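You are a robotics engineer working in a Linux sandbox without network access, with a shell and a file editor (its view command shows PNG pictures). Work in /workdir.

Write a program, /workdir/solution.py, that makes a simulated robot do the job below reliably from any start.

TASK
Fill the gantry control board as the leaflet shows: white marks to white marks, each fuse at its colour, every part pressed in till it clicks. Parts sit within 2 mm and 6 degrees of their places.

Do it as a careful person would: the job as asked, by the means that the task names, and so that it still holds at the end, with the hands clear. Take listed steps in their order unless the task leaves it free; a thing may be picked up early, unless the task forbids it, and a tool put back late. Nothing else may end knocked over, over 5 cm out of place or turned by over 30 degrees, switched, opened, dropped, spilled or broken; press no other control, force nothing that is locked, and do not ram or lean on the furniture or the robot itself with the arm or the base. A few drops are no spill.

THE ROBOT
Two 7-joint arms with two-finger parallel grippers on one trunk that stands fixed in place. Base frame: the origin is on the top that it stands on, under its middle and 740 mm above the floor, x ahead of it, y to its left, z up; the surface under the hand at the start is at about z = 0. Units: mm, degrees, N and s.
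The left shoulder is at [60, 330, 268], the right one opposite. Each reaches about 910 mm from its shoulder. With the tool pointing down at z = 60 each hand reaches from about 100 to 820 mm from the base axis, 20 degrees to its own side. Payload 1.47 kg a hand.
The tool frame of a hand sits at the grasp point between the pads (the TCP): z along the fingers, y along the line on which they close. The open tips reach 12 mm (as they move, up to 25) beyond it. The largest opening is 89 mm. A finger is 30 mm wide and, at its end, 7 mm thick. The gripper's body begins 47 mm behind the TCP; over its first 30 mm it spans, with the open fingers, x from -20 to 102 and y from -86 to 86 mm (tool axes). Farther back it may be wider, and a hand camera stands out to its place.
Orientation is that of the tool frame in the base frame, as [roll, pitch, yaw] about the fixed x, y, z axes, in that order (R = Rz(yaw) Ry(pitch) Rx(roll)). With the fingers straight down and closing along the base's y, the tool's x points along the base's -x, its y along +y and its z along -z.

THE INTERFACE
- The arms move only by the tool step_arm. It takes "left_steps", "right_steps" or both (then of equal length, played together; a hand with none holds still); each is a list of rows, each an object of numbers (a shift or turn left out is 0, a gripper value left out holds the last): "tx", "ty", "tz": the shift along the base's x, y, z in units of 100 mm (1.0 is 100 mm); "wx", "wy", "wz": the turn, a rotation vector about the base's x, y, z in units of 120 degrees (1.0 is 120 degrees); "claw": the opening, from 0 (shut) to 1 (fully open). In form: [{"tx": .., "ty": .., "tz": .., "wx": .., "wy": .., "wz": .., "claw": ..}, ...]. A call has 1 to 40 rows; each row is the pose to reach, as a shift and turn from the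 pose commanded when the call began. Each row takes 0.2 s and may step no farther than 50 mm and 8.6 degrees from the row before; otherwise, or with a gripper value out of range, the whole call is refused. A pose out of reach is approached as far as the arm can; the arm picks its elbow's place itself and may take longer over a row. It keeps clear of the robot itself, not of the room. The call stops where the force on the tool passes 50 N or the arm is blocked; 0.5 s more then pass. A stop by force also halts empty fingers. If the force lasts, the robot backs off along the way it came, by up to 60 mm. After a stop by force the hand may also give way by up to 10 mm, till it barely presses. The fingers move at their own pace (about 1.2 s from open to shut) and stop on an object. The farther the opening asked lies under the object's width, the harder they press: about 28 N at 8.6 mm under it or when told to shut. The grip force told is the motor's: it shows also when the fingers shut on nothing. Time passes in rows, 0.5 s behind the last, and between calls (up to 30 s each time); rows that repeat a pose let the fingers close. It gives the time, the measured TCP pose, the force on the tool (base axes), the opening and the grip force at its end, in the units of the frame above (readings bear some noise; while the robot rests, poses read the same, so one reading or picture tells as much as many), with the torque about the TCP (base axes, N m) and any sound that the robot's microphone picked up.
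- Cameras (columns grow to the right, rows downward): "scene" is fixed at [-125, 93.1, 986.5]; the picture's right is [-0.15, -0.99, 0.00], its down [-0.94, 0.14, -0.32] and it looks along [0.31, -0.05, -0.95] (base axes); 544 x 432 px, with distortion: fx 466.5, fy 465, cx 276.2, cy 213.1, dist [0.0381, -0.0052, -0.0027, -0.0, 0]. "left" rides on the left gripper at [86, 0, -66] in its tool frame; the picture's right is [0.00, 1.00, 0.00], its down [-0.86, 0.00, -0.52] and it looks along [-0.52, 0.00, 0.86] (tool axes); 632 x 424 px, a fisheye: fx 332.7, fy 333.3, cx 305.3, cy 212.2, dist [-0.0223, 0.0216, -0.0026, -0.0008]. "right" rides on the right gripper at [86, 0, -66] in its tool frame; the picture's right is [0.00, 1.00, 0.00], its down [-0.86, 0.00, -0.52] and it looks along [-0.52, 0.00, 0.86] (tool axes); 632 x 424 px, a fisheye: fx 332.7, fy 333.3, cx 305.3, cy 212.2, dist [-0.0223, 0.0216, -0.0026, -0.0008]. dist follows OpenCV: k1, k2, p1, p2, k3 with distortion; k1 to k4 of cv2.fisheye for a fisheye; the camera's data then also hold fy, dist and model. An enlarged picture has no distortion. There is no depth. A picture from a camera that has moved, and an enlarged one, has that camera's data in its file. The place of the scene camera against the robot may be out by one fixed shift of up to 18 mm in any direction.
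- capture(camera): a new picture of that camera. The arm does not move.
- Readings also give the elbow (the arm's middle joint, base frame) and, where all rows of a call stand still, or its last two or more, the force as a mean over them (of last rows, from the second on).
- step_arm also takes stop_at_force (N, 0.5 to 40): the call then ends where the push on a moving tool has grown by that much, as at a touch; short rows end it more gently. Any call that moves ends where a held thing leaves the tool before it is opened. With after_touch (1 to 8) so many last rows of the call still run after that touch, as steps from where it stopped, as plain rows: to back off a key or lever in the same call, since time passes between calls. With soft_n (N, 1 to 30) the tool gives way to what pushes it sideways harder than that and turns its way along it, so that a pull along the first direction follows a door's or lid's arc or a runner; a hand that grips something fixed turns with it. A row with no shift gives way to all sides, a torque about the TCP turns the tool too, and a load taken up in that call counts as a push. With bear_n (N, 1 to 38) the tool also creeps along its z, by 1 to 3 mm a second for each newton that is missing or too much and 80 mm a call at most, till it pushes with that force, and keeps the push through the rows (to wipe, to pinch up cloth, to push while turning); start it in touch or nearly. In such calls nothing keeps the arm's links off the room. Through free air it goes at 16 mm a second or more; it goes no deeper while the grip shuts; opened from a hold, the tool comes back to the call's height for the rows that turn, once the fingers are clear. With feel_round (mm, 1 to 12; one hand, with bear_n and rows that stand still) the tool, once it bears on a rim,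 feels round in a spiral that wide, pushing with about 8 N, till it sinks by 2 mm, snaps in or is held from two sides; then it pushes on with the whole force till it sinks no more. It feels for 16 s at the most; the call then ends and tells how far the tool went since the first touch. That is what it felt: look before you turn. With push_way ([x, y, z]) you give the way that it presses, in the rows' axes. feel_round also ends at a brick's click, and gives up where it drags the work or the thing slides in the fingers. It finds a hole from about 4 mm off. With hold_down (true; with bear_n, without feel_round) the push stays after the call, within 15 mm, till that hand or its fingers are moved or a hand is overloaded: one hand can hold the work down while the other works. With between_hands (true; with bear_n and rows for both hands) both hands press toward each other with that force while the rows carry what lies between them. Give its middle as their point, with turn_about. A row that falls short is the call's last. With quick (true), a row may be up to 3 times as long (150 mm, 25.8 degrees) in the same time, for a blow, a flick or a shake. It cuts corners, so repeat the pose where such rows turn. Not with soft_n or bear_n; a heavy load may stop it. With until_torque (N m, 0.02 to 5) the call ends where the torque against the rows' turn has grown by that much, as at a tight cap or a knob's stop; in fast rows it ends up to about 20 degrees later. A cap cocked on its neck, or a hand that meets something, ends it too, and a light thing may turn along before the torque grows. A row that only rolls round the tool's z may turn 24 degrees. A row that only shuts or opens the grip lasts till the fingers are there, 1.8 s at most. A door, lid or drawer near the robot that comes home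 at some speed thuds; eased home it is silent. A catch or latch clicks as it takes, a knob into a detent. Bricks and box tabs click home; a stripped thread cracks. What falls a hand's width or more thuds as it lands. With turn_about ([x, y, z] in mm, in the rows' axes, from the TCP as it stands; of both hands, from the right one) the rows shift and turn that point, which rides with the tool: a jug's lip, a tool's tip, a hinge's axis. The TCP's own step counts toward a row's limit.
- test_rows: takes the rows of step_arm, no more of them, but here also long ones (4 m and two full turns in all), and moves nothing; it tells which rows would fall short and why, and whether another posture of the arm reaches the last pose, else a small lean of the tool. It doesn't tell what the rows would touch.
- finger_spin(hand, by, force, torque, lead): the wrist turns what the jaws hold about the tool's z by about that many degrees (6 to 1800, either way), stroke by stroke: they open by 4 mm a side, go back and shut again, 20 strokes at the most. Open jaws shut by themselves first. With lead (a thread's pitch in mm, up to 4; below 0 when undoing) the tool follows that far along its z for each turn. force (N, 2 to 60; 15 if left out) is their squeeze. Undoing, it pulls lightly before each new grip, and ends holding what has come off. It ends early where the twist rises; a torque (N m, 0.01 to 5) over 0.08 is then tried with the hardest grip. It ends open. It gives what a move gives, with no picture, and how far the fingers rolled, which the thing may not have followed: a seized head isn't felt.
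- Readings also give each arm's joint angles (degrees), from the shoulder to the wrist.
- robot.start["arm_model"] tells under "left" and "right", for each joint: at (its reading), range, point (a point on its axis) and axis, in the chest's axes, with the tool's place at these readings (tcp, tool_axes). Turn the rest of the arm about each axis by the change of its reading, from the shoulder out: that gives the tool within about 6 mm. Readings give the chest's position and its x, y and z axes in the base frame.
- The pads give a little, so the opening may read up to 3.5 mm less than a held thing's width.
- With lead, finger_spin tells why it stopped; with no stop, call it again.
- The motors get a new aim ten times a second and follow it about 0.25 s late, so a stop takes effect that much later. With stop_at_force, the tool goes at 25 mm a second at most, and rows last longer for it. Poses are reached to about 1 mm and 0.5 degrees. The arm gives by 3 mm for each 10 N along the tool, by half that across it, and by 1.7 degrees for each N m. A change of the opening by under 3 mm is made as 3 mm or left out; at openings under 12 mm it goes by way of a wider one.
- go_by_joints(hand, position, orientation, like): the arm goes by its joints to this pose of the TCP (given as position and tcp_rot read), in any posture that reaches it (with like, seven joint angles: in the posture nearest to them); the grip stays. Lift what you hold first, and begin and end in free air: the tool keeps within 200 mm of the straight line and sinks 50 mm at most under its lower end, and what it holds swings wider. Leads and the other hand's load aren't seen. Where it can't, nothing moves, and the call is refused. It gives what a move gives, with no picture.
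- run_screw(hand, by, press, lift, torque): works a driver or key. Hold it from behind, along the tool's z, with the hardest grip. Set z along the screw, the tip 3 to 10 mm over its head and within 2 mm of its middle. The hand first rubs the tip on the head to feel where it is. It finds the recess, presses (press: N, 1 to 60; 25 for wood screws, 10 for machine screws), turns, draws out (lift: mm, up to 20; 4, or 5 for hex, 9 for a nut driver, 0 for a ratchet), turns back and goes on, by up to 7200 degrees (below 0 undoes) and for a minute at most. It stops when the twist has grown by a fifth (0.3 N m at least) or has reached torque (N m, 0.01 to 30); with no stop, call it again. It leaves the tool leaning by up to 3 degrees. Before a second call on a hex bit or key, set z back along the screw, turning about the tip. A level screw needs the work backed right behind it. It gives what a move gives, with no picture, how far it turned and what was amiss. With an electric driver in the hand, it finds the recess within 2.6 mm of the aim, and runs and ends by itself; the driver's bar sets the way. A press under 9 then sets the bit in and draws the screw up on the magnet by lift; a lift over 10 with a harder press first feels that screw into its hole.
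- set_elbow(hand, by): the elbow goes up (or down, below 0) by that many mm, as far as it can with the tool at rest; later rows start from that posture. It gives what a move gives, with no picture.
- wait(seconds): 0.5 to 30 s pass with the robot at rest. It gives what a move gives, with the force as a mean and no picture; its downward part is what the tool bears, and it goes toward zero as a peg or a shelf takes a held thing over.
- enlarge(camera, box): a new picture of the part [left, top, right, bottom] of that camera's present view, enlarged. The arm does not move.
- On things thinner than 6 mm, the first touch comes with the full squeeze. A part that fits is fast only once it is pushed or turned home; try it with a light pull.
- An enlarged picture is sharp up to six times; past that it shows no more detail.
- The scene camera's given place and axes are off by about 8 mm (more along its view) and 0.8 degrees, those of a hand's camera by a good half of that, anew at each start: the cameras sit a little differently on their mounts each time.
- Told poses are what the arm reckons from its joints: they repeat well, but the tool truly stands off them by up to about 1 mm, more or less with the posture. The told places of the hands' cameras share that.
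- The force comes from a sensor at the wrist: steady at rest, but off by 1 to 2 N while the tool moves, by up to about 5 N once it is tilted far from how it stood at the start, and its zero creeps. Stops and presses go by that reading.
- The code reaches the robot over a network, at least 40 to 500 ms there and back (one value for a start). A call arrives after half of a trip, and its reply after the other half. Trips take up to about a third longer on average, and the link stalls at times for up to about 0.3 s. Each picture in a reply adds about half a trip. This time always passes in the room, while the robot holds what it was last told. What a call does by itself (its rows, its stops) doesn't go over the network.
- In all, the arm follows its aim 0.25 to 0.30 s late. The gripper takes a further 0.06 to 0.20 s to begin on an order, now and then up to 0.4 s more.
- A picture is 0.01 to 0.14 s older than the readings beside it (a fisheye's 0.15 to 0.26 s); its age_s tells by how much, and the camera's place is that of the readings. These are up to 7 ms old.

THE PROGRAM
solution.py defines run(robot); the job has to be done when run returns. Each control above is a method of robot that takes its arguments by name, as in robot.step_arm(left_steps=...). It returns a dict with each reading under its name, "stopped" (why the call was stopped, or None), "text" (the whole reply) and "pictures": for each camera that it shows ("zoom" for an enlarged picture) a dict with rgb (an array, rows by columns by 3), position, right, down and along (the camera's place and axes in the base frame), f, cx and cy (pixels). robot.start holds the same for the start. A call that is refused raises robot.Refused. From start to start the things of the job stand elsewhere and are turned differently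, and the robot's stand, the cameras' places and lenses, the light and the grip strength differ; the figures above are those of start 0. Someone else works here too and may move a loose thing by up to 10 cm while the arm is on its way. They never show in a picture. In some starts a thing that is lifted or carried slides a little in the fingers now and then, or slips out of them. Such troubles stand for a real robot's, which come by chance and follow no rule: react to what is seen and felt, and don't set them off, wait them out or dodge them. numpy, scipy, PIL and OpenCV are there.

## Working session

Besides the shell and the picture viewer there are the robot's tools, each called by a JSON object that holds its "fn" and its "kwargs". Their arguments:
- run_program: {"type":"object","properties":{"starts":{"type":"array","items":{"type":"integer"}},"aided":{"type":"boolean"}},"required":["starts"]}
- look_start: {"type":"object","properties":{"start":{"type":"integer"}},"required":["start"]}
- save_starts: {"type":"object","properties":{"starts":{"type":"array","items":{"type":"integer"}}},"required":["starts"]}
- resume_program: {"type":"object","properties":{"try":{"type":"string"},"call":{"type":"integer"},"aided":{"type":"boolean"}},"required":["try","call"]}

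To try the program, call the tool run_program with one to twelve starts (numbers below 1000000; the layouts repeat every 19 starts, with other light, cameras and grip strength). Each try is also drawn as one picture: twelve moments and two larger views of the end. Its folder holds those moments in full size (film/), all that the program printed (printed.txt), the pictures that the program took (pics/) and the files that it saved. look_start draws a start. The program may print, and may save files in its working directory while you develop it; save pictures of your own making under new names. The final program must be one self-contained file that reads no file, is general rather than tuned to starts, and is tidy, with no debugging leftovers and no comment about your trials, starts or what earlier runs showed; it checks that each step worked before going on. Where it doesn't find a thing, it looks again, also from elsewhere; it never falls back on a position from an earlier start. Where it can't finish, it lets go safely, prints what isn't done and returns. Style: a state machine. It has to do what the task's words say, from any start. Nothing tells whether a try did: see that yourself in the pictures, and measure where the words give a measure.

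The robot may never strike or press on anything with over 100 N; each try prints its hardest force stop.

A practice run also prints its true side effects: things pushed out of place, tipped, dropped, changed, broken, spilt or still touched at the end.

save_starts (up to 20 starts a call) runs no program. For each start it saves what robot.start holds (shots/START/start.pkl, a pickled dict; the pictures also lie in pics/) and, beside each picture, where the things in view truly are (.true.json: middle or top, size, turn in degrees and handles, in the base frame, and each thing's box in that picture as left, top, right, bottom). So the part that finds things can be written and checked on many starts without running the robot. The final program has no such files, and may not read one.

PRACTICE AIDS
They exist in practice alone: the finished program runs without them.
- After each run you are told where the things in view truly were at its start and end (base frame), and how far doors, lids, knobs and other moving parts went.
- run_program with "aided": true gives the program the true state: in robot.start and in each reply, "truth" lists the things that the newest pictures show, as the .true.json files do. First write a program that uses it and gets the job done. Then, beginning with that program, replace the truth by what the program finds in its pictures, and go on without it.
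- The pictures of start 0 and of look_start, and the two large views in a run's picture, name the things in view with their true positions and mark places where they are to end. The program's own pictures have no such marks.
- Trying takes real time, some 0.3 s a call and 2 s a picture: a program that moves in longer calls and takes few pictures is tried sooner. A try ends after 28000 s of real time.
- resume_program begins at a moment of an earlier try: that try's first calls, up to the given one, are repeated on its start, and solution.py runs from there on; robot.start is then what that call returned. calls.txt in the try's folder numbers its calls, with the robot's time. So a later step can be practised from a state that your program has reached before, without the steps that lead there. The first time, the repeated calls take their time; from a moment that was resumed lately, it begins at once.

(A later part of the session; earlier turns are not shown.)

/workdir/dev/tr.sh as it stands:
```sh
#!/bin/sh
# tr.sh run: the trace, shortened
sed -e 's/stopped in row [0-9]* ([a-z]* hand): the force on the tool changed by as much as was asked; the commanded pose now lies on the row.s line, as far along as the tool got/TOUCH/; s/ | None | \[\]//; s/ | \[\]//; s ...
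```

{"fn": "run_program", "kwargs": {"starts": [88,107,126,106,96,108,95,112,113,104,105,100]}}

```text
start 88: the program ran to its end; ended at 1584 s after 966 calls; force stops 0; side effects: none; picture: runs/049_start88/film.png
truly, at the start (base frame, mm): purple stepper driver middle [361.0, 370.0, 12.0], turned 34.0 degrees; green terminal block middle [91.0, 123.0, 12.0], turned -109.0 degrees; purple stepper driver middle [234.0, 372.0, 12.0], turned -178.0 degrees; green terminal block middle [79.0, 232.0, 12.0], turned 113.0 degrees; purple stepper driver middle [321.0, 439.0, 12.0], turned 77.0 degrees; green terminal block middle [143.0, 65.0, 7.0], turned -80.0 degrees; red fuse middle [300.0, 58.0, 7.0], turned 92.0 degrees; blue fuse middle [345.0, 81.0, 3.0], turned -89.0 degrees; yellow fuse middle [235.0, -22.0, 3.0], turned 36.0 degrees; black relay middle [314.0, 379.0, 18.0], turned 16.0 degrees; black relay middle [278.0, 496.0, 18.0], turned 35.0 degrees; blue processor module middle [54.0, 448.0, 10.0], turned 134.0 degrees; brown capacitor middle [116.0, -93.0, 9.0], turned 114.0 degrees; control board leaflet middle [504.0, 207.0, 133.0], turned -88.0 degrees; dark output flange middle [252.0, 700.0, 26.0], turned -80.0 degrees; pink parts holder middle [175.0, -41.0, 8.0], turned -65.0 degrees
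truly, at the end (base frame, mm): purple stepper driver middle [251.0, 275.0, 26.0], turned -90.0 degrees; green terminal block middle [301.0, 275.0, 27.0], turned -90.0 degrees; purple stepper driver middle [251.0, 179.0, 26.0], turned -89.0 degrees; green terminal block middle [301.0, 227.0, 26.0], turned -90.0 degrees; purple stepper driver middle [251.0, 227.0, 26.0], turned -90.0 degrees; green terminal block middle [301.0, 179.0, 26.0], turned -90.0 degrees; red fuse middle [195.0, 176.0, 24.0], turned -90.0 degrees; blue fuse middle [195.0, 146.0, 24.0], turned -90.0 degrees; yellow fuse middle [195.0, 116.0, 24.0], turned 90.0 degrees; black relay middle [197.0, 226.0, 32.0], turned -90.0 degrees; black relay middle [197.0, 278.0, 32.0], turned -90.0 degrees; blue processor module middle [267.0, 92.0, 24.0], turned -90.0 degrees; brown capacitor middle [277.0, 136.0, 34.0], turned -90.0 degrees; wooden puzzle frame middle [265.0, -490.0, 9.0], turned -90.0 degrees; pink puzzle piece middle [290.0, -325.0, 16.0], turned 176.0 degrees; control board leaflet middle [504.0, 207.0, 133.0], turned -88.0 degrees
MOTOR Y: the left hand was stopped (left hand): the held thing left the tool; the commanded pose is now the measured one.
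20 A: the right hand was stopped (right hand): the held thing left the tool; the commanded pose is now the measured one.
All parts are seated.
time 1584.0 real 1504 seated 13

start 107: the program ran to its end; ended at 1246 s after 764 calls; force stops 0; side effects: none; picture: runs/049_start107/film.png
truly, at the start (base frame, mm): purple stepper driver middle [361.0, 370.0, 12.0], turned 34.0 degrees; green terminal block middle [91.0, 123.0, 12.0], turned -109.0 degrees; purple stepper driver middle [234.0, 372.0, 12.0], turned -178.0 degrees; green terminal block middle [79.0, 232.0, 12.0], turned 113.0 degrees; purple stepper driver middle [321.0, 439.0, 12.0], turned 77.0 degrees; green terminal block middle [143.0, 65.0, 7.0], turned -80.0 degrees; red fuse middle [300.0, 58.0, 7.0], turned 92.0 degrees; blue fuse middle [345.0, 81.0, 3.0], turned -89.0 degrees; yellow fuse middle [235.0, -22.0, 3.0], turned 36.0 degrees; black relay middle [314.0, 379.0, 18.0], turned 16.0 degrees; black relay middle [278.0, 496.0, 18.0], turned 35.0 degrees; blue processor module middle [54.0, 448.0, 10.0], turned 134.0 degrees; brown capacitor middle [116.0, -93.0, 9.0], turned 114.0 degrees; control board leaflet middle [504.0, 207.0, 133.0], turned -88.0 degrees; dark output flange middle [252.0, 700.0, 26.0], turned -80.0 degrees; pink parts holder middle [175.0, -41.0, 8.0], turned -65.0 degrees
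truly, at the end (base frame, mm): purple stepper driver middle [251.0, 275.0, 26.0], turned -90.0 degrees; green terminal block middle [301.0, 275.0, 27.0], turned -90.0 degrees; purple stepper driver middle [251.0, 179.0, 26.0], turned -89.0 degrees; green terminal block middle [301.0, 179.0, 27.0], turned -89.0 degrees; purple stepper driver middle [251.0, 227.0, 26.0], turned -90.0 degrees; green terminal block middle [301.0, 227.0, 26.0], turned -90.0 degrees; red fuse middle [195.0, 176.0, 24.0], turned 90.0 degrees; blue fuse middle [195.0, 146.0, 24.0], turned 90.0 degrees; yellow fuse middle [195.0, 116.0, 24.0], turned 90.0 degrees; black relay middle [197.0, 226.0, 32.0], turned -90.0 degrees; black relay middle [197.0, 278.0, 32.0], turned -91.0 degrees; blue processor module middle [267.0, 92.0, 24.0], turned -90.0 degrees; brown capacitor middle [277.0, 136.0, 34.0], turned -90.0 degrees; wooden puzzle frame middle [265.0, -490.0, 9.0], turned -90.0 degrees; pink puzzle piece middle [290.0, -325.0, 16.0], turned 176.0 degrees; control board leaflet middle [504.0, 207.0, 133.0], turned -88.0 degrees
All parts are seated.
time 1245.9 real 1238 seated 13

start 126: the program ran to its end; ended at 1762 s after 1030 calls; force stops 0; side effects: none; picture: runs/049_start126/film.png
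truly, at the start (base frame, mm): purple stepper driver middle [361.0, 370.0, 12.0], turned 34.0 degrees; green terminal block middle [91.0, 123.0, 12.0], turned -109.0 degrees; purple stepper driver middle [234.0, 372.0, 12.0], turned -178.0 degrees; green terminal block middle [79.0, 232.0, 12.0], turned 113.0 degrees; purple stepper driver middle [321.0, 439.0, 12.0], turned 77.0 degrees; green terminal block middle [143.0, 65.0, 7.0], turned -80.0 degrees; red fuse middle [300.0, 58.0, 7.0], turned 92.0 degrees; blue fuse middle [345.0, 81.0, 3.0], turned -89.0 degrees; yellow fuse middle [235.0, -22.0, 3.0], turned 36.0 degrees; black relay middle [314.0, 379.0, 18.0], turned 16.0 degrees; black relay middle [278.0, 496.0, 18.0], turned 35.0 degrees; blue processor module middle [54.0, 448.0, 10.0], turned 134.0 degrees; brown capacitor middle [116.0, -93.0, 9.0], turned 114.0 degrees; control board leaflet middle [504.0, 207.0, 133.0], turned -88.0 degrees; dark output flange middle [252.0, 700.0, 26.0], turned -80.0 degrees; pink parts holder middle [175.0, -41.0, 8.0], turned -65.0 degrees
truly, at the end (base frame, mm): purple stepper driver middle [251.0, 227.0, 26.0], turned -89.0 degrees; green terminal block middle [301.0, 227.0, 26.0], turned -90.0 degrees; purple stepper driver middle [251.0, 179.0, 26.0], turned -90.0 degrees; green terminal block middle [301.0, 179.0, 26.0], turned -90.0 degrees; purple stepper driver middle [251.0, 275.0, 26.0], turned -90.0 degrees; green terminal block middle [301.0, 275.0, 26.0], turned -91.0 degrees; red fuse middle [195.0, 176.0, 24.0], turned 90.0 degrees; blue fuse middle [195.0, 146.0, 24.0], turned 90.0 degrees; yellow fuse middle [195.0, 116.0, 24.0], turned 90.0 degrees; black relay middle [197.0, 226.0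, 32.0], turned -90.0 degrees; black relay middle [197.0, 278.0, 32.0], turned -90.0 degrees; blue processor module middle [267.0, 92.0, 24.0], turned -90.0 degrees; brown capacitor middle [277.0, 136.0, 34.0], turned -90.0 degrees; wooden puzzle frame middle [265.0, -490.0, 9.0], turned -90.0 degrees; pink puzzle piece middle [290.0, -325.0, 16.0], turned 176.0 degrees; control board leaflet middle [504.0, 207.0, 133.0], turned -88.0 degrees
MOTOR Z: go_by_joints was refused: it found no way there; nothing moved.
MOTOR Z: go_by_joints was refused: it found no way there; nothing moved.
20 A: the left fingers shut to 13 mm and not on the yellow fuse.
All parts are seated.
time 1762.2 real 1593 seated 13

start 106: the program ran to its end; ended at 989 s after 591 calls; force stops 0; side effects: none; picture: runs/049_start106/film.png
truly, at the start (base frame, mm): purple stepper driver middle [354.0, 202.0, 12.0], turned -26.0 degrees; green terminal block middle [474.0, -51.0, 12.0], turned -173.0 degrees; purple stepper driver middle [503.0, 283.0, 12.0], turned -67.0 degrees; green terminal block middle [491.0, -273.0, 12.0], turned 93.0 degrees; purple stepper driver middle [247.0, -29.0, 12.0], turned -146.0 degrees; green terminal block middle [396.0, -304.0, 12.0], turned 160.0 degrees; red fuse middle [480.0, -141.0, 3.0], turned -176.0 degrees; blue fuse middle [545.0, -214.0, 3.0], turned 23.0 degrees; yellow fuse middle [375.0, -194.0, 19.0], turned -88.0 degrees; black relay middle [179.0, 64.0, 18.0], turned 93.0 degrees; black relay middle [113.0, 258.0, 18.0], turned -75.0 degrees; blue processor module middle [223.0, 299.0, 10.0], turned 61.0 degrees; brown capacitor middle [233.0, 1.0, 9.0], turned 60.0 degrees; white puzzle piece middle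 [430.0, -368.0, 16.0], turned 96.0 degrees; control board leaflet middle [619.0, 42.0, 133.0], turned -91.0 degrees; pink parts holder middle [399.0, -185.0, 8.0], turned -88.0 degrees
truly, at the end (base frame, mm): purple stepper driver middle [351.0, 125.0, 26.0], turned -90.0 degrees; green terminal block middle [401.0, 77.0, 26.0], turned -90.0 degrees; purple stepper driver middle [351.0, 77.0, 26.0], turned -90.0 degrees; green terminal block middle [401.0, 125.0, 26.0], turned -90.0 degrees; purple stepper driver middle [351.0, 29.0, 26.0], turned -90.0 degrees; green terminal block middle [401.0, 29.0, 26.0], turned -90.0 degrees; red fuse middle [295.0, 26.0, 24.0], turned -90.0 degrees; blue fuse middle [295.0, -4.0, 24.0], turned -90.0 degrees; yellow fuse middle [295.0, -34.0, 24.0], turned 90.0 degrees; black relay middle [297.0, 128.0, 32.0], turned -90.0 degrees; black relay middle [297.0, 76.0, 32.0], turned -90.0 degrees; blue processor module middle [367.0, -58.0, 24.0], turned -90.0 degrees; brown capacitor middle [377.0, -14.0, 34.0], turned -90.0 degrees; dark output flange middle [352.0, 550.0, 26.0], turned -80.0 degrees; pink puzzle piece middle [390.0, -475.0, 16.0], turned 176.0 degrees; red puzzle piece middle [280.0, -480.0, 16.0], turned 10.0 degrees
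All parts are seated.
time 988.5 real 1031 seated 13

start 96: the program ran to its end; ended at 1013 s after 641 calls; force stops 0; side effects: none; picture: runs/049_start96/film.png
truly, at the start (base frame, mm): purple stepper driver middle [491.0, 310.0, 12.0], turned -59.0 degrees; green terminal block middle [263.0, 43.0, 7.0], turned -7.0 degrees; purple stepper driver middle [179.0, 215.0, 12.0], turned 16.0 degrees; green terminal block middle [505.0, 262.0, 12.0], turned 79.0 degrees; purple stepper driver middle [144.0, 394.0, 12.0], turned 19.0 degrees; green terminal block middle [273.0, -142.0, 12.0], turned 102.0 degrees; red fuse middle [219.0, 42.0, 3.0], turned 139.0 degrees; blue fuse middle [294.0, -18.0, 3.0], turned 7.0 degrees; yellow fuse middle [201.0, -121.0, 3.0], turned -80.0 degrees; black relay middle [327.0, 357.0, 18.0], turned 24.0 degrees; black relay middle [325.0, 470.0, 18.0], turned 13.0 degrees; blue processor module middle [224.0, 374.0, 10.0], turned 157.0 degrees; brown capacitor middle [256.0, -31.0, 9.0], turned -1.0 degrees; pink parts holder middle [385.0, -45.0, 8.0], turned -90.0 degrees; dark output flange middle [352.0, 700.0, 26.0], turned -80.0 degrees; teal lobed disc middle [246.0, 646.0, 5.0], turned -58.0 degrees
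truly, at the end (base frame, mm): purple stepper driver middle [351.0, 227.0, 26.0], turned -90.0 degrees; green terminal block middle [401.0, 275.0, 26.0], turned -90.0 degrees; purple stepper driver middle [351.0, 275.0, 26.0], turned -89.0 degrees; green terminal block middle [401.0, 227.0, 26.0], turned -90.0 degrees; purple stepper driver middle [351.0, 179.0, 26.0], turned -90.0 degrees; green terminal block middle [401.0, 179.0, 27.0], turned -90.0 degrees; red fuse middle [295.0, 176.0, 24.0], turned 90.0 degrees; blue fuse middle [295.0, 146.0, 24.0], turned 90.0 degrees; yellow fuse middle [295.0, 116.0, 24.0], turned -90.0 degrees; black relay middle [297.0, 226.0, 32.0], turned -90.0 degrees; black relay middle [297.0, 278.0, 32.0], turned -90.0 degrees; blue processor module middle [367.0, 92.0, 24.0], turned -90.0 degrees; brown capacitor middle [376.0, 135.0, 34.0], turned -90.0 degrees; wooden puzzle frame middle [365.0, -490.0, 9.0], turned -90.0 degrees; pink puzzle piece middle [390.0, -325.0, 16.0], turned 176.0 degrees; red puzzle piece middle [280.0, -330.0, 16.0], turned 10.0 degrees
All parts are seated.
time 1012.5 real 1125 seated 13

start 108: the program ran to its end; ended at 913 s after 616 calls; force stops 0; side effects: none; picture: runs/049_start108/film.png
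truly, at the start (base frame, mm): purple stepper driver middle [351.0, 304.0, 12.0], turned 60.0 degrees; green terminal block middle [102.0, -235.0, 12.0], turned -3.0 degrees; purple stepper driver middle [153.0, 86.0, 12.0], turned 9.0 degrees; green terminal block middle [203.0, -163.0, 12.0], turned -155.0 degrees; purple stepper driver middle [186.0, 209.0, 12.0], turned 81.0 degrees; green terminal block middle [432.0, -121.0, 12.0], turned -145.0 degrees; red fuse middle [212.0, -224.0, 3.0], turned -110.0 degrees; blue fuse middle [138.0, -130.0, 3.0], turned -20.0 degrees; yellow fuse middle [257.0, -310.0, 3.0], turned -146.0 degrees; black relay middle [426.0, 201.0, 18.0], turned 31.0 degrees; black relay middle [273.0, 268.0, 18.0], turned -168.0 degrees; blue processor module middle [90.0, 59.0, 10.0], turned -105.0 degrees; brown capacitor middle [414.0, -191.0, 9.0], turned 23.0 degrees; control board leaflet middle [562.0, 52.0, 133.0], turned -90.0 degrees; pink parts holder middle [335.0, -195.0, 8.0], turned -90.0 degrees; white puzzle piece middle [380.0, -368.0, 16.0], turned 96.0 degrees
truly, at the end (base frame, mm): purple stepper driver middle [301.0, 77.0, 26.0], turned -90.0 degrees; green terminal block middle [351.0, 29.0, 27.0], turned -90.0 degrees; purple stepper driver middle [301.0, 29.0, 26.0], turned -90.0 degrees; green terminal block middle [351.0, 125.0, 26.0], turned -90.0 degrees; purple stepper driver middle [301.0, 125.0, 26.0], turned -90.0 degrees; green terminal block middle [351.0, 77.0, 26.0], turned -90.0 degrees; red fuse middle [245.0, 26.0, 24.0], turned -90.0 degrees; blue fuse middle [245.0, -4.0, 24.0], turned -90.0 degrees; yellow fuse middle [245.0, -34.0, 24.0], turned -90.0 degrees; black relay middle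 [247.0, 76.0, 32.0], turned -90.0 degrees; black relay middle [247.0, 128.0, 32.0], turned -90.0 degrees; blue processor module middle [317.0, -58.0, 24.0], turned -90.0 degrees; brown capacitor middle [327.0, -14.0, 34.0], turned -90.0 degrees; pink puzzle piece middle [340.0, -475.0, 16.0], turned 176.0 degrees; dark output flange middle [302.0, 550.0, 26.0], turned -80.0 degrees; white puzzle piece middle [380.0, -368.0, 16.0], turned 96.0 degrees
All parts are seated.
time 912.7 real 1034 seated 13

start 95: the program ran to its end; ended at 1052 s after 629 calls; force stops 0; side effects: none; picture: runs/049_start95/film.png
truly, at the start (base frame, mm): purple stepper driver middle [117.0, 226.0, 12.0], turned -151.0 degrees; green terminal block middle [575.0, -215.0, 12.0], turned 99.0 degrees; purple stepper driver middle [84.0, 151.0, 12.0], turned -47.0 degrees; green terminal block middle [249.0, -136.0, 12.0], turned 177.0 degrees; purple stepper driver middle [259.0, 252.0, 12.0], turned -65.0 degrees; green terminal block middle [399.0, -85.0, 7.0], turned 84.0 degrees; red fuse middle [149.0, -100.0, 3.0], turned 109.0 degrees; blue fuse middle [161.0, -231.0, 3.0], turned 3.0 degrees; yellow fuse middle [466.0, -212.0, 3.0], turned -87.0 degrees; black relay middle [344.0, 241.0, 18.0], turned -160.0 degrees; black relay middle [147.0, 31.0, 18.0], turned 35.0 degrees; blue processor module middle [403.0, -5.0, 10.0], turned -108.0 degrees; brown capacitor middle [410.0, -118.0, 9.0], turned -81.0 degrees; pink parts holder middle [335.0, -195.0, 8.0], turned -90.0 degrees; control board leaflet middle [569.0, 52.0, 133.0], turned -90.0 degrees; white puzzle piece middle [380.0, -368.0, 16.0], turned 96.0 degrees
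truly, at the end (base frame, mm): purple stepper driver middle [301.0, 77.0, 26.0], turned -90.0 degrees; green terminal block middle [351.0, 29.0, 26.0], turned -90.0 degrees; purple stepper driver middle [301.0, 29.0, 26.0], turned -90.0 degrees; green terminal block middle [351.0, 125.0, 26.0], turned -90.0 degrees; purple stepper driver middle [301.0, 125.0, 26.0], turned -90.0 degrees; green terminal block middle [351.0, 77.0, 26.0], turned -90.0 degrees; red fuse middle [245.0, 26.0, 24.0], turned -90.0 degrees; blue fuse middle [245.0, -4.0, 24.0], turned 90.0 degrees; yellow fuse middle [245.0, -34.0, 24.0], turned -90.0 degrees; black relay middle [247.0, 128.0, 32.0], turned -90.0 degrees; black relay middle [247.0, 76.0, 32.0], turned -90.0 degrees; blue processor module middle [317.0, -58.0, 24.0], turned -90.0 degrees; brown capacitor middle [327.0, -13.0, 34.0], turned -90.0 degrees; pink puzzle piece middle [340.0, -475.0, 16.0], turned 176.0 degrees; dark output flange middle [302.0, 550.0, 26.0], turned -80.0 degrees; white puzzle piece middle [380.0, -368.0, 16.0], turned 96.0 degrees
All parts are seated.
time 1051.4 real 1085 seated 13

start 112: the program ran to its end; ended at 930 s after 605 calls; force stops 0; side effects: none; picture: runs/049_start112/film.png
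truly, at the start (base frame, mm): purple stepper driver middle [363.0, 260.0, 12.0], turned -98.0 degrees; green terminal block middle [252.0, -242.0, 12.0], turned -77.0 degrees; purple stepper driver middle [413.0, 341.0, 12.0], turned -53.0 degrees; green terminal block middle [229.0, 73.0, 12.0], turned -170.0 degrees; purple stepper driver middle [187.0, 178.0, 12.0], turned 133.0 degrees; green terminal block middle [547.0, -221.0, 12.0], turned -64.0 degrees; red fuse middle [300.0, -95.0, 3.0], turned 21.0 degrees; blue fuse middle [464.0, -88.0, 3.0], turned -155.0 degrees; yellow fuse middle [361.0, -153.0, 19.0], turned -90.0 degrees; black relay middle [488.0, 128.0, 18.0], turned 33.0 degrees; black relay middle [285.0, 344.0, 18.0], turned 1.0 degrees; blue processor module middle [216.0, 372.0, 10.0], turned -161.0 degrees; brown capacitor middle [204.0, -135.0, 9.0], turned 157.0 degrees; control board leaflet middle [628.0, 126.0, 133.0], turned -92.0 degrees; pink parts holder middle [385.0, -145.0, 8.0], turned -90.0 degrees; dark output flange middle [352.0, 600.0, 26.0], turned -80.0 degrees
truly, at the end (base frame, mm): purple stepper driver middle [351.0, 79.0, 26.0], turned -90.0 degrees; green terminal block middle [401.0, 175.0, 26.0], turned -90.0 degrees; purple stepper driver middle [351.0, 175.0, 26.0], turned -90.0 degrees; green terminal block middle [401.0, 127.0, 26.0], turned -90.0 degrees; purple stepper driver middle [351.0, 127.0, 26.0], turned -89.0 degrees; green terminal block middle [401.0, 79.0, 26.0], turned -90.0 degrees; red fuse middle [295.0, 76.0, 24.0], turned -90.0 degrees; blue fuse middle [295.0, 46.0, 24.0], turned -90.0 degrees; yellow fuse middle [295.0, 16.0, 24.0], turned -90.0 degrees; black relay middle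 [297.0, 178.0, 32.0], turned -90.0 degrees; black relay middle [297.0, 126.0, 33.0], turned -90.0 degrees; blue processor module middle [367.0, -8.0, 24.0], turned -90.0 degrees; brown capacitor middle [377.0, 36.0, 34.0], turned -90.0 degrees; pink puzzle piece middle [390.0, -425.0, 16.0], turned 176.0 degrees; red puzzle piece middle [280.0, -430.0, 16.0], turned 10.0 degrees; dark output flange middle [352.0, 600.0, 26.0], turned -80.0 degrees
20 A: the right hand was stopped in row 7 (right hand): the held thing left the tool; the commanded pose is now the measured one.
All parts are seated.
time 929.6 real 1017 seated 13

start 113: the program ran to its end; ended at 1062 s after 707 calls; force stops 0; side effects: none; picture: runs/049_start113/film.png
truly, at the start (base frame, mm): purple stepper driver middle [177.0, 349.0, 12.0], turned -52.0 degrees; green terminal block middle [187.0, -49.0, 12.0], turned -104.0 degrees; purple stepper driver middle [408.0, 443.0, 12.0], turned 10.0 degrees; green terminal block middle [172.0, 81.0, 12.0], turned 130.0 degrees; purple stepper driver middle [204.0, 167.0, 12.0], turned 4.0 degrees; green terminal block middle [464.0, -120.0, 12.0], turned -53.0 degrees; red fuse middle [216.0, 9.0, 3.0], turned 142.0 degrees; blue fuse middle [330.0, -31.0, 9.0], turned -31.0 degrees; yellow fuse middle [314.0, -110.0, 3.0], turned 143.0 degrees; black relay middle [229.0, 318.0, 18.0], turned -4.0 degrees; black relay middle [340.0, 401.0, 18.0], turned -38.0 degrees; blue processor module middle [153.0, 426.0, 10.0], turned -107.0 degrees; brown capacitor middle [491.0, 78.0, 9.0], turned 56.0 degrees; control board leaflet middle [604.0, 89.0, 133.0], turned -90.0 degrees; pink parts holder middle [385.0, -95.0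, 8.0], turned -90.0 degrees; dark output flange middle [352.0, 650.0, 26.0], turned -80.0 degrees
truly, at the end (base frame, mm): purple stepper driver middle [351.0, 177.0, 26.0], turned -90.0 degrees; green terminal block middle [401.0, 129.0, 26.0], turned -90.0 degrees; purple stepper driver middle [351.0, 225.0, 26.0], turned -90.0 degrees; green terminal block middle [401.0, 225.0, 26.0], turned -91.0 degrees; purple stepper driver middle [351.0, 129.0, 26.0], turned -90.0 degrees; green terminal block middle [401.0, 177.0, 26.0], turned -90.0 degrees; red fuse middle [295.0, 126.0, 24.0], turned -90.0 degrees; blue fuse middle [295.0, 96.0, 24.0], turned -90.0 degrees; yellow fuse middle [295.0, 66.0, 24.0], turned -90.0 degrees; black relay middle [297.0, 176.0, 32.0], turned -90.0 degrees; black relay middle [297.0, 228.0, 32.0], turned -90.0 degrees; blue processor module middle [367.0, 42.0, 24.0], turned -90.0 degrees; brown capacitor middle [377.0, 86.0, 34.0], turned -90.0 degrees; pink puzzle piece middle [390.0, -375.0, 16.0], turned 176.0 degrees; wooden puzzle frame middle [365.0, -540.0, 9.0], turned -90.0 degrees; red puzzle piece middle [280.0, -380.0, 16.0], turned 10.0 degrees
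All parts are seated.
time 1061.6 real 1176 seated 13

start 104: the program ran to its end; ended at 979 s after 674 calls; force stops 0; side effects: none; picture: runs/049_start104/film.png
truly, at the start (base frame, mm): purple stepper driver middle [327.0, 309.0, 12.0], turned 8.0 degrees; green terminal block middle [84.0, -26.0, 12.0], turned -132.0 degrees; purple stepper driver middle [393.0, 114.0, 12.0], turned 21.0 degrees; green terminal block middle [413.0, -264.0, 12.0], turned -66.0 degrees; purple stepper driver middle [403.0, -93.0, 12.0], turned 169.0 degrees; green terminal block middle [265.0, -179.0, 7.0], turned -77.0 degrees; red fuse middle [243.0, -75.0, 15.0], turned 65.0 degrees; blue fuse middle [155.0, -174.0, 3.0], turned -57.0 degrees; yellow fuse middle [227.0, -146.0, 3.0], turned -110.0 degrees; black relay middle [417.0, 238.0, 18.0], turned -179.0 degrees; black relay middle [172.0, 221.0, 18.0], turned -2.0 degrees; blue processor module middle [282.0, 271.0, 10.0], turned -168.0 degrees; brown capacitor middle [202.0, -239.0, 9.0], turned -26.0 degrees; control board leaflet middle [564.0, 40.0, 133.0], turned -90.0 degrees; pink parts holder middle [335.0, -195.0, 8.0], turned -90.0 degrees; white puzzle piece middle [380.0, -368.0, 16.0], turned 96.0 degrees
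truly, at the end (base frame, mm): purple stepper driver middle [301.0, 125.0, 26.0], turned -90.0 degrees; green terminal block middle [351.0, 29.0, 27.0], turned -90.0 degrees; purple stepper driver middle [301.0, 77.0, 26.0], turned -90.0 degrees; green terminal block middle [351.0, 125.0, 27.0], turned -90.0 degrees; purple stepper driver middle [301.0, 29.0, 26.0], turned -90.0 degrees; green terminal block middle [351.0, 77.0, 27.0], turned -90.0 degrees; red fuse middle [245.0, 26.0, 24.0], turned -90.0 degrees; blue fuse middle [245.0, -4.0, 24.0], turned -90.0 degrees; yellow fuse middle [245.0, -34.0, 24.0], turned -90.0 degrees; black relay middle [247.0, 76.0, 32.0], turned -90.0 degrees; black relay middle [247.0, 128.0, 33.0], turned -90.0 degrees; blue processor module middle [317.0, -58.0, 24.0], turned -90.0 degrees; brown capacitor middle [327.0, -14.0, 34.0], turned -90.0 degrees; pink puzzle piece middle [340.0, -475.0, 16.0], turned 176.0 degrees; dark output flange middle [302.0, 550.0, 26.0], turned -80.0 degrees; white puzzle piece middle [380.0, -368.0, 16.0], turned 96.0 degrees
All parts are seated.
time 978.5 real 1156 seated 13

start 105: the program ran to its end; ended at 1299 s after 885 calls; force stops 0; side effects: none; picture: runs/049_start105/film.png
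truly, at the start (base frame, mm): purple stepper driver middle [368.0, 296.0, 12.0], turned 140.0 degrees; green terminal block middle [404.0, 232.0, 12.0], turned -155.0 degrees; purple stepper driver middle [505.0, 360.0, 12.0], turned 71.0 degrees; green terminal block middle [233.0, -256.0, 12.0], turned -86.0 degrees; purple stepper driver middle [219.0, 368.0, 12.0], turned 177.0 degrees; green terminal block middle [403.0, -8.0, 7.0], turned 101.0 degrees; red fuse middle [350.0, -24.0, 15.0], turned 87.0 degrees; blue fuse middle [171.0, -1.0, 3.0], turned 95.0 degrees; yellow fuse middle [190.0, -140.0, 3.0], turned 123.0 degrees; black relay middle [122.0, 221.0, 18.0], turned 117.0 degrees; black relay middle [325.0, 370.0, 18.0], turned 136.0 degrees; blue processor module middle [144.0, 126.0, 10.0], turned 23.0 degrees; brown capacitor middle [141.0, -6.0, 9.0], turned -86.0 degrees; control board leaflet middle [534.0, 75.0, 133.0], turned -90.0 degrees; pink parts holder middle [335.0, -145.0, 8.0], turned -90.0 degrees; dark output flange middle [302.0, 600.0, 26.0], turned -80.0 degrees
truly, at the end (base frame, mm): purple stepper driver middle [301.0, 127.0, 26.0], turned -90.0 degrees; green terminal block middle [351.0, 175.0, 26.0], turned -90.0 degrees; purple stepper driver middle [301.0, 175.0, 26.0], turned -90.0 degrees; green terminal block middle [351.0, 79.0, 26.0], turned -90.0 degrees; purple stepper driver middle [301.0, 79.0, 26.0], turned -90.0 degrees; green terminal block middle [351.0, 127.0, 27.0], turned -90.0 degrees; red fuse middle [245.0, 76.0, 24.0], turned -90.0 degrees; blue fuse middle [245.0, 46.0, 24.0], turned -90.0 degrees; yellow fuse middle [245.0, 16.0, 24.0], turned -90.0 degrees; black relay middle [247.0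, 126.0, 32.0], turned -90.0 degrees; black relay middle [247.0, 178.0, 32.0], turned -90.0 degrees; blue processor module middle [317.0, -8.0, 24.0], turned -90.0 degrees; brown capacitor middle [326.0, 35.0, 35.0], turned -90.0 degrees; pink puzzle piece middle [340.0, -425.0, 16.0], turned 176.0 degrees; white puzzle piece middle [380.0, -318.0, 16.0], turned 96.0 degrees; dark output flange middle [302.0, 600.0, 26.0], turned -80.0 degrees
PROCESSOR: the right hand was stopped (right hand): the held thing left the tool; the commanded pose is now the measured one.
10 A: the right fingers shut to 14 mm and not on the red fuse.
10 A: the right fingers shut to 14 mm and not on the red fuse.
10 A: the right fingers shut to 14 mm and not on the red fuse.
10 A: the right fingers shut to 14 mm and not on the red fuse.
All parts are seated.
time 1298.7 real 1354 seated 13

start 100: the program ran to its end; ended at 1047 s after 655 calls; force stops 0; side effects: none; picture: runs/049_start100/film.png
truly, at the start (base frame, mm): purple stepper driver middle [355.0, 313.0, 12.0], turned -16.0 degrees; green terminal block middle [442.0, -41.0, 12.0], turned -24.0 degrees; purple stepper driver middle [193.0, 296.0, 12.0], turned 165.0 degrees; green terminal block middle [201.0, -116.0, 12.0], turned -103.0 degrees; purple stepper driver middle [399.0, -83.0, 12.0], turned 90.0 degrees; green terminal block middle [122.0, 57.0, 12.0], turned -170.0 degrees; red fuse middle [327.0, -95.0, 5.0], turned 90.0 degrees; blue fuse middle [191.0, -156.0, 3.0], turned 145.0 degrees; yellow fuse middle [435.0, -152.0, 3.0], turned -3.0 degrees; black relay middle [418.0, 97.0, 18.0], turned -18.0 degrees; black relay middle [233.0, 235.0, 18.0], turned 97.0 degrees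; blue processor module middle [113.0, -18.0, 10.0], turned 125.0 degrees; brown capacitor middle [423.0, 35.0, 9.0], turned -162.0 degrees; control board leaflet middle [573.0, 78.0, 133.0], turned -92.0 degrees; pink parts holder middle [388.0, -232.0, 8.0], turned -84.0 degrees; white puzzle piece middle [380.0, -368.0, 16.0], turned 96.0 degrees
truly, at the end (base frame, mm): purple stepper driver middle [301.0, 29.0, 26.0], turned -90.0 degrees; green terminal block middle [351.0, 77.0, 26.0], turned -90.0 degrees; purple stepper driver middle [301.0, 77.0, 26.0], turned -90.0 degrees; green terminal block middle [351.0, 29.0, 26.0], turned -90.0 degrees; purple stepper driver middle [301.0, 125.0, 26.0], turned -90.0 degrees; green terminal block middle [351.0, 125.0, 26.0], turned -90.0 degrees; red fuse middle [245.0, 26.0, 24.0], turned -90.0 degrees; blue fuse middle [245.0, -4.0, 24.0], turned -90.0 degrees; yellow fuse middle [245.0, -34.0, 24.0], turned -90.0 degrees; black relay middle [247.0, 76.0, 32.0], turned -90.0 degrees; black relay middle [247.0, 128.0, 32.0], turned -90.0 degrees; blue processor module middle [317.0, -58.0, 24.0], turned -90.0 degrees; brown capacitor middle [327.0, -14.0, 34.0], turned -90.0 degrees; pink puzzle piece middle [340.0, -475.0, 16.0], turned 176.0 degrees; dark output flange middle [302.0, 550.0, 26.0], turned -80.0 degrees; white puzzle piece middle [380.0, -368.0, 16.0], turned 96.0 degrees
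All parts are seated.
time 1046.8 real 1111 seated 13
```

```bash
cd /workdir && dev/tr.sh 049_start105 | awk '/choose/{n++} /\] [a-z_]* 10 A/{f=1} f' | head -75 | cut -c1-230
```

```text
[S111 c515 t=805 real=939] locate 10 A
 #517 right {} pos [130.1, -11.4, 123.4] F [-0.1, 0.5, 0.3] w 88.8 g 0.0
 inspect [130.98 -11.15 9.43] None
 stock#103 relay [326, 370, 18] t0 0.81; relay [122, 221, 17] t0 0.76 || doubtful red fu [228, 71, 20] t78 0.17
[S112 c528 t=821 real=954] locate 10 A
 #531 left {} pos [228.7, 71.1, 133.6] F [0.2, 0.0, 0.6] w 88.8 g 0.1
 inspect [227.64 70.73 19.59] None
[S113 c539 t=838 real=972] locate 10 A
[S114 c539 t=838 real=972] survey 10 A
 stock#118 relay [326, 370, 17] t0 0.82; relay [123, 220, 17] t0 0.77; red fu [350, -24, 15] t90 0.34 || doubtful 
[S115 c577 t=880 real=1015] locate 10 A
 inspect [350.02 -24.24 14.67] (([349.79, -23.39, 15.61]), ([0., 1., -0.]), 0.66)
[S116 c587 t=896 real=1031] approach 10 A
 plan [349.79 -23.39 14.71] ('right', 13.8, 'hold2 w19.85 +13 z[-0.21 -0.98 0.] x[0.98 -0.21 0.] tip[-11.75 2.45 3.] A23')
 #588 right {} pos [377.2, -72.5, 114.7] F [-0.4, 0.3, 0.3] w 32.4 g 0.0
[S117 c590 t=905 real=1037] aim 10 A
 followed#122 red fuse worth 0.67 sup 0.85 moved [0.25 -0.27 0.04] turned [0.07 -0.35 0.12]
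[S118 c592 t=906 real=1039] pick 10 A
 #595 right {'saf': 4.0} pos [353.9, -29.5, 41.9] F [-0.1, 0.4, 0.0] w 32.4 g 0.0
 #596 right {} pos [354.0, -29.3, 42.2] F [0.2, 0.4, 0.8] w 13.7 g 23.5
 #597 right {} pos [354.0, -29.3, 42.2] F [-0.2, 0.0, 0.0] w 32.4 g 0.1
 TROUBLE the right fingers shut to 14 mm and not on the red fuse
[S119 c597 t=913 real=1043] recover 10 A
[S120 c599 t=914 real=1043] locate 10 A
 #601 right {} pos [355.4, -18.6, 128.2] F [0.0, 0.4, 0.0] w 88.8 g 0.0
 inspect [350.04 -23.67 14.75] (([346.91, -24.65, 15.87]), ([0., 1., -0.]), 0.64)
[S121 c610 t=928 real=1058] approach 10 A
 plan [346.91 -24.65 14.71] ('right', 13.6, 'hold2 w19.85 +13 z[-0.41 -0.91 0.] x[0.91 -0.41 0.] tip[-11.36 4. 3.] A30')
 #611 right {} pos [377.5, -71.9, 114.5] F [-0.1, 0.4, 0.0] w 32.9 g 0.1
[S122 c613 t=938 real=1065] aim 10 A
 followed#126 red fuse worth 0.37 sup 0.67 moved [0.74 -0.61 0.16] turned [0. -0.56 0.03]
[S123 c615 t=939 real=1066] pick 10 A
 #618 right {'saf': 4.0} pos [348.6, -26.4, 41.7] F [-0.6, 0.2, 0.8] w 32.9 g 0.0 | TOUCH
 #620 right {} pos [348.6, -26.1, 43.0] F [0.0, 0.4, 1.4] w 14.4 g 23.9
 #621 right {} pos [348.5, -26.4, 42.6] F [-0.1, 0.4, -0.1] w 32.9 g 0.0
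 TROUBLE the right fingers shut to 14 mm and not on the red fuse
[S124 c621 t=947 real=1070] recover 10 A
[S125 c623 t=948 real=1071] locate 10 A
 #626 right {} pos [352.8, -20.0, 129.0] F [-0.6, 0.5, 0.4] w 88.8 g 0.0
 inspect [347.64 -25.25 14.87] (([343.47, -27.06, 15.45]), ([-0., 1., -0.]), 0.64)
[S126 c635 t=964 real=1085] approach 10 A
 plan [343.47 -27.06 14.74] ('right', 13.4, 'hold2 w19.85 +9 z[-0.2 -0.98 0.] x[0.98 -0.2 0.] tip[-5.93 0.98 3.] A44')
 #636 right {} pos [375.3, -73.4, 114.4] F [-0.4, 0.3, 0.3] w 29.3 g 0.0
[S127 c638 t=973 real=1091] aim 10 A
 followed#130 red fuse worth 0.63 sup 0.84 moved [0.65 -0.24 0.07] turned [0.13 -0.17 0.06]
[S128 c640 t=974 real=1093] pick 10 A
 #643 right {'saf': 4.0} pos [344.9, -27.9, 40.5] F [-0.7, -0.3, 1.0] w 29.3 g 0.0 | TOUCH
 #645 right {} pos [345.3, -27.3, 42.5] F [0.5, 0.9, 2.7] w 13.7 g 23.9
 #646 right {} pos [344.8, -27.5, 41.1] F [-0.1, 0.4, 0.1] w 28.3 g 0.0
 TROUBLE the right fingers shut to 14 mm and not on the red fuse
[S129 c646 t=982 real=1097] recover 10 A
[S130 c648 t=984 real=1098] locate 10 A
 #650 right {} pos [358.6, -30.3, 127.7] F [-0.2, 0.4, 0.1] w 88.8 g 0.0
 inspect [344.12 -27.3 14.81] (([341.83, -28.83, 15.65]), ([0., 1., -0.]), 0.6)
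[S131 c659 t=996 real=1109] approach 10 A
 plan [341.83 -28.83 14.78] ('right', 13.6, 'hold2 w19.85 +13 z[-0.41 -0.91 0.] x[0.91 -0.41 0.] tip[-11.41 3.89 3.] A30')
 #660 right {} pos [370.3, -101.6, 98.1] F [-0.6, 0.5, 0.3] w 32.4 g 0.0
[S132 c662 t=1005 real=1115] aim 10 A
 followed#134 red fuse worth 0.35 sup 0.74 moved [0.82 -0.52 -0.02] turned [-0.01 -0.37 0.]
[S133 c664 t=1006 real=1116] pick 10 A
 #667 right {'saf': 4.0} pos [344.0, -30.1, 41.9] F [-0.5, 0.0, 1.1] w 32.4 g 0.1 | TOUCH
 #669 right {} pos [343.9, -30.1, 42.8] F [-0.2, 0.2, 0.2] w 13.7 g 23.9
 #670 right {} pos [343.9, -30.1, 42.7] F [-0.4, 0.5, -0.1] w 33.1 g 0.1
 TROUBLE the right fingers shut to 14 mm and not on the red fuse
[S134 c670 t=1014 real=1121] recover 10 A
[S135 c672 t=1016 real=1121] locate 10 A
 #675 right {} pos [347.6, -23.8, 128.4] F [-0.3, 0.6, 0.2] w 88.8 g 0.1
 inspect [342.65 -29.34 14.76] (([339.78, -29.33, 15.46]), ([-0., 1., 0.]), 0.63)
[S136 c684 t=1031 real=1134] approach 10 A
 plan [339.78 -29.33 14.72] ('right', 13.4, 'hold2 w19.85 +9 z[-0.21 -0.98 0.] x[0.98 -0.21 0.] tip[-12.06 0.95 3.] A39')
 #685 right {} pos [370.1, -77.7, 114.0] F [-0.5, 0.4, 0.4] w 28.8 g 0.1
[S137 c687 t=1040 real=1139] aim 10 A
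 followed#138 red fuse worth 0.60 sup 0.81 moved [0.3 -0.4 0.01] turned [0.13 0.07 0.09]
[S138 c689 t=1041 real=1141] pick 10 A
 #692 right {'saf': 4.0} pos [344.4, -35.4, 41.0] F [-0.4, 0.1, 0.4] w 28.8 g 0.0
```

```bash
cd /workdir && dev/tr.sh 049_start126 | awk '/\] [a-z_]* MOTOR Z/{f=1} /\] [a-z_]* 2200/{f=0} f' | head -70 | cut -c1-250; grep -c "does not take up" runs/049_*/trace.txt | grep -v ':0'; grep -c REFUSED runs/049_*/trace.txt
```

```text
[S71 c328 t=570 real=704] locate MOTOR Z
[S72 c328 t=570 real=704] approach MOTOR Z
 plan [77.58 233.57 11.98] ('right', 6.5, 'hold0 w13 +13 z[0. -0.4 -0.91] x[0. 0.91 -0.4] tip[0. 5.8 6.27] A147')
 #329 right {} pos [300.9, 227.5, 88.8] F [0.3, -0.1, 0.8] w 26.0 g 0.1
[S73 c332 t=580 real=712] aim MOTOR Z
 followed#62 terminal block worth 0.62 sup 0.83 moved [1.35 -1.05 0.08] turned [0.16 -0.24 -0.01]
[S74 c334 t=582 real=714] pick MOTOR Z
 #337 right {'saf': 4.0} pos [85.2, 217.7, 37.3] F [0.5, -0.1, 0.8] w 26.0 g 0.1
 #338 right {} pos [85.2, 217.6, 37.3] F [0.4, 0.1, 1.0] w 12.7 g 28.2
[S75 c340 t=591 real=718] route MOTOR Z
 held#63 terminal block worth 0.49 sup 0.83 moved [-0.03 -0.14 -0.03] turned [-0.01 0.54 0.07]
[S76 c342 t=592 real=720] insert MOTOR Z
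 REFUSED go_by_joints left it found no way there; n from [59.8 751.9 301.7] [-81. -0. -9. 103. 0. 90. 60.] to [365.98 441.45 318.02] [-20. -30. 0. 130. 0. 80. 60.]
 REFUSED go_by_joints left it found no way there; n from [273.8 636.2 317.4] [-50. -15. -5. 117. -0. 85. 60.] to [365.98 441.45 318.02] [-20. -30. 0. 130. 0. 80. 60.]
 REFUSED go_by_joints left it found no way there; n from [273.8 636.2 317.4] [-50. -15. -5. 117. -0. 85. 60.] to [337.04 542.55 319.88] [-35. -22. -2. 123. -0. 82. 60.]
 REFUSED go_by_joints left it found no way there; n from [336.4 542.5 319.6] [-42. -22. 3. 123. 2. 83. 58.] to [365.98 441.45 318.02] [-20. -30. 0. 130. 0. 80. 60.]
 REFUSED go_by_joints left it found no way there; n from [336.4 542.5 319.6] [-42. -22. 3. 123. 2. 83. 58.] to [355.2 492.58 319.38] [-31. -26. 2. 127. 1. 81. 59.]
 REFUSED go_by_joints left it found no way there; n from [354. 492.7 319.2] [-42. -27. 10. 127. 5. 82. 55.] to [365.98 441.45 318.02] [-20. -30. 0. 130. 0. 80. 60.]
 REFUSED go_by_joints left it found no way there; n from [354. 492.7 319.2] [-42. -27. 10. 127. 5. 82. 55.] to [360.63 467.05 319.24] [-31. -28. 5. 128. 2. 81. 57.]
 REFUSED go_by_joints left it found no way there; n from [360.5 467.3 319.3] [-42. -29. 13. 128. 7. 81. 53.] to [365.98 441.45 318.02] [-20. -30. 0. 130. 0. 80. 60.]
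 REFUSED go_by_joints left it found no way there; n from [360.5 467.3 319.3] [-42. -29. 13. 128. 7. 81. 53.] to [362.97 454.32 319.94] [-31. -30. 7. 129. 3. 81. 56.]
 REFUSED go_by_joints left it found no way there; n from [362.7 454.4 320.] [-40. -30. 14. 129. 7. 81. 53.] to [365.98 441.45 318.02] [-20. -30. 0. 130. 0. 80. 60.]
 REFUSED go_by_joints right it found no way there; n from [85. 217.7 101.6] [90. 15. -3. 127. 36. 19. 123.] to [407.65 -13.35 249.15] [37. -8. -0. 126. 18. 53. 95.]
 REFUSED go_by_joints right it found no way there; n from [85. 217.7 101.6] [90. 15. -3. 127. 36. 19. 123.] to [273.28 146.56 179.61] [63. 4. -2. 127. 27. 36. 109.]
 REFUSED go_by_joints right it found no way there; n from [85. 217.7 101.6] [90. 15. -3. 127. 36. 19. 123.] to [182.37 194.64 141.16] [77. 10. -2. 127. 31. 27. 116.]
 test: right hand would fall short: row 1, 2, 3, 4, 5, 6, 7, 8 (row 1: the arm would meet the other arm; short by 13.0 mm and 0.0 degrees; another posture of the arm reaches the last pose)
 TROUBLE go_by_joints was refused: it found no way there; nothing moved
[S77 c352 t=606 real=730] recover MOTOR Z
 #353 right {} pos [85.0, 217.7, 101.6] F [0.5, -0.1, 1.0] w 12.7 g 27.9
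[S78 c353 t=609 real=731] route MOTOR Z
 held#64 terminal block worth 0.50 sup 0.84 moved [0.04 -0.15 0.02] turned [-0.02 0.16 0.09]
[S79 c355 t=610 real=733] lay_down MOTOR Z
 REFUSED go_by_joints left it found no way there; n from [362.7 454.7 320.1] [-41. -30. 14. 129. 7. 81. 53.] to [365.97 441.46 318.02] [-20. -30. 0. 130. 0. 80. 53.]
 REFUSED go_by_joints left it found no way there; n from [362.7 454.7 320.1] [-41. -30. 14. 129. 7. 81. 53.] to [363.73 448.05 320.64] [-30. -30. 7. 129. 4. 81. 53.]
 REFUSED go_by_joints left it found no way there; n from [364. 448.6 320.5] [-41. -31. 15. 129. 8. 81. 48.] to [365.97 441.46 318.02] [-20. -30. 0. 130. 0. 80. 53.]
 REFUSED go_by_joints left it found no way there; n from [364. 448.6 320.5] [-41. -31. 15. 129. 8. 81. 48.] to [364.42 444.53 321.17] [-31. -31. 8. 130. 4. 80. 50.]
 REFUSED go_by_joints left it found no way there; n from [364.9 444.7 321.5] [-40. -31. 15. 129. 8. 81. 46.] to [365.97 441.46 318.02] [-20. -30. 0. 130. 0. 80. 53.]
 REFUSED go_by_joints left it found no way there; n from [364.9 444.7 321.5] [-40. -31. 15. 129. 8. 81. 46.] to [364.46 442.88 321.62] [-30. -31. 8. 130. 4. 81. 50.]
 REFUSED go_by_joints left it found no way there; n from [364.9 443.4 321.6] [-40. -31. 15. 129. 8. 81. 46.] to [365.97 441.46 318.02] [-20. -30. 0. 130. 0. 80. 53.]
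 REFUSED go_by_joints left it found no way there; n from [364.9 443.4 321.6] [-40. -31. 15. 129. 8. 81. 46.] to [364.66 442.33 321.65] [-30. -31. 8. 130. 4. 81. 49.]
 REFUSED go_by_joints left it found no way there; n from [364.6 442.3 321.3] [-40. -32. 15. 129. 8. 81. 45.] to [365.97 441.46 318.02] [-20. -30. 0. 130. 0. 80. 53.]
 REFUSED go_by_joints left it found no way there; n from [364.6 442.3 321.3] [-40. -32. 15. 129. 8. 81. 45.] to [364.29 441.86 321.79] [-30. -31. 7. 130. 4. 81. 49.]
 REFUSED go_by_joints left it found no way there; n from [364.6 442.3 321.3] [-40. -31. 15. 129. 8. 81. 45.] to [365.97 441.46 318.02] [-20. -30. 0. 130. 0. 80. 53.]
 REFUSED go_by_joints right it found no way there; n from [85. 217.7 101.6] [90. 15. -3. 127. 36. 19. 123.] to [310.15 -23.53 201.99] [58. 4. 0. 116. -13. 82. -28.]
 REFUSED go_by_joints right it found no way there; n from [85. 217.7 101.6] [90. 15. -3. 127. 36. 19. 123.] to [177.32 137.29 133.79] [74. 10. -1. 122. 11. 50. 48.]
 REFUSED go_by_joints right it found no way there; n from [85. 217.7 101.6] [90. 15. -3. 127. 36. 19. 123.] to [122.49 188.23 116.06] [82. 13. -2. 124. 23. 35. 86.]
 REFUSED go_by_joints right it found no way there; n from [85. 217.7 101.6] [90. 15. -3. 127. 36. 19. 123.] to [101.49 205.71 108.53] [86. 14. -2. 126. 29. 27. 105.]
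 test: right hand would fall short: row 1, 2, 3 (row 1: the arm would meet the other arm; short by 5.0 mm and 6.0 degrees; another posture of the arm reaches the last pose)
 TROUBLE go_by_joints was refused: it found no way there; nothing moved
[S80 c368 t=624 real=744] recover MOTOR Z
 #369 right {} pos [85.0, 217.7, 101.6] F [0.6, -0.2, 1.1] w 12.7 g 28.2
[S81 c369 t=626 real=745] route MOTOR Z
 held#65 terminal block worth 0.50 sup 0.83 moved [0.02 -0.15 -0.01] turned [-0.01 0.05 0.1]
[S82 c371 t=628 real=747] lay_down MOTOR Z
 REFUSED go_by_joints left it found no way there; n from [366.5 441.5 318.4] [-40. -31. 15. 130. 8. 81. 45.] to [365.96 441.47 318.02] [-20. -30. 0. 130. 0. 80. 45.]
 REFUSED go_by_joints right it found no way there; n from [85. 217.7 101.6] [90. 15. -3. 127. 36. 19. 123.] to [310.15 -3.53 201.97] [59. 7. 0. 112. -12. 83. -27.]
 REFUSED go_by_joints right it found no way there; n from [85. 217.7 101.6] [90. 15. -3. 127. 36. 19. 123.] to [173.67 146.94 132.97] [75. 11. -1. 120. 12. 51. 48.]
 REFUSED go_by_joints right it found no way there; n from [85. 217.7 101.6] [90. 15. -3. 127. 36. 19. 123.] to [119.8 192.95 115.42] [82. 13. -2. 123. 24. 35. 86.]
 #379 right {'saf': 4.0} pos [310.0, -3.3, 39.0] F [-0.5, -0.9, 1.7] w 12.7 g 27.4 | TOUCH
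 #380 right {} pos [310.0, -3.2, 38.9] F [0.0, -0.7, 1.0] w 22.9 g 0.1
[S83 c382 t=647 real=759] locate MOTOR Z
 #386 right {} pos [323.7, -22.7, 126.9] F [0.8, 0.3, 1.1] w 88.9 g 0.0
 inspect [309.77 -19.73 13.96] (([310.18, -20.26, 12.37]), ([0.01, -0. , 1.]), 0.7)
[S84 c394 t=664 real=774] approach MOTOR Z
 plan [310.18 -20.26 12.] ('left', 0.3, 'hold1 w22 +13 z[-0.01 0. -1.] x[1. 0. -0.01] tip[-0.02 0. 5.04] A139')
 #395 left {} pos [366.2, 441.7, 318.1] F [-0.2, 0.5, 0.2] w 34.8 g 0.0
[S85 c399 t=677 real=780] aim MOTOR Z
 followed#69 terminal block worth 0.68 sup 0.82 moved [-1.45 -0.02 0.04] turned [0.09 0.34 0.22]
[S86 c401 t=679 real=782] pick MOTOR Z
 #404 left {'saf': 4.0} pos [309.1, -20.4, 38.4] F [-0.2, 0.3, 0.3] w 34.8 g 0.2
runs/049_start100/trace.txt:0
runs/049_start104/trace.txt:0
runs/049_start105/trace.txt:1
runs/049_start106/trace.txt:0
runs/049_start107/trace.txt:0
runs/049_start108/trace.txt:1
runs/049_start112/trace.txt:0
runs/049_start113/trace.txt:0
runs/049_start126/trace.txt:32
runs/049_start88/trace.txt:12
runs/049_start95/trace.txt:1
runs/049_start96/trace.txt:0
```

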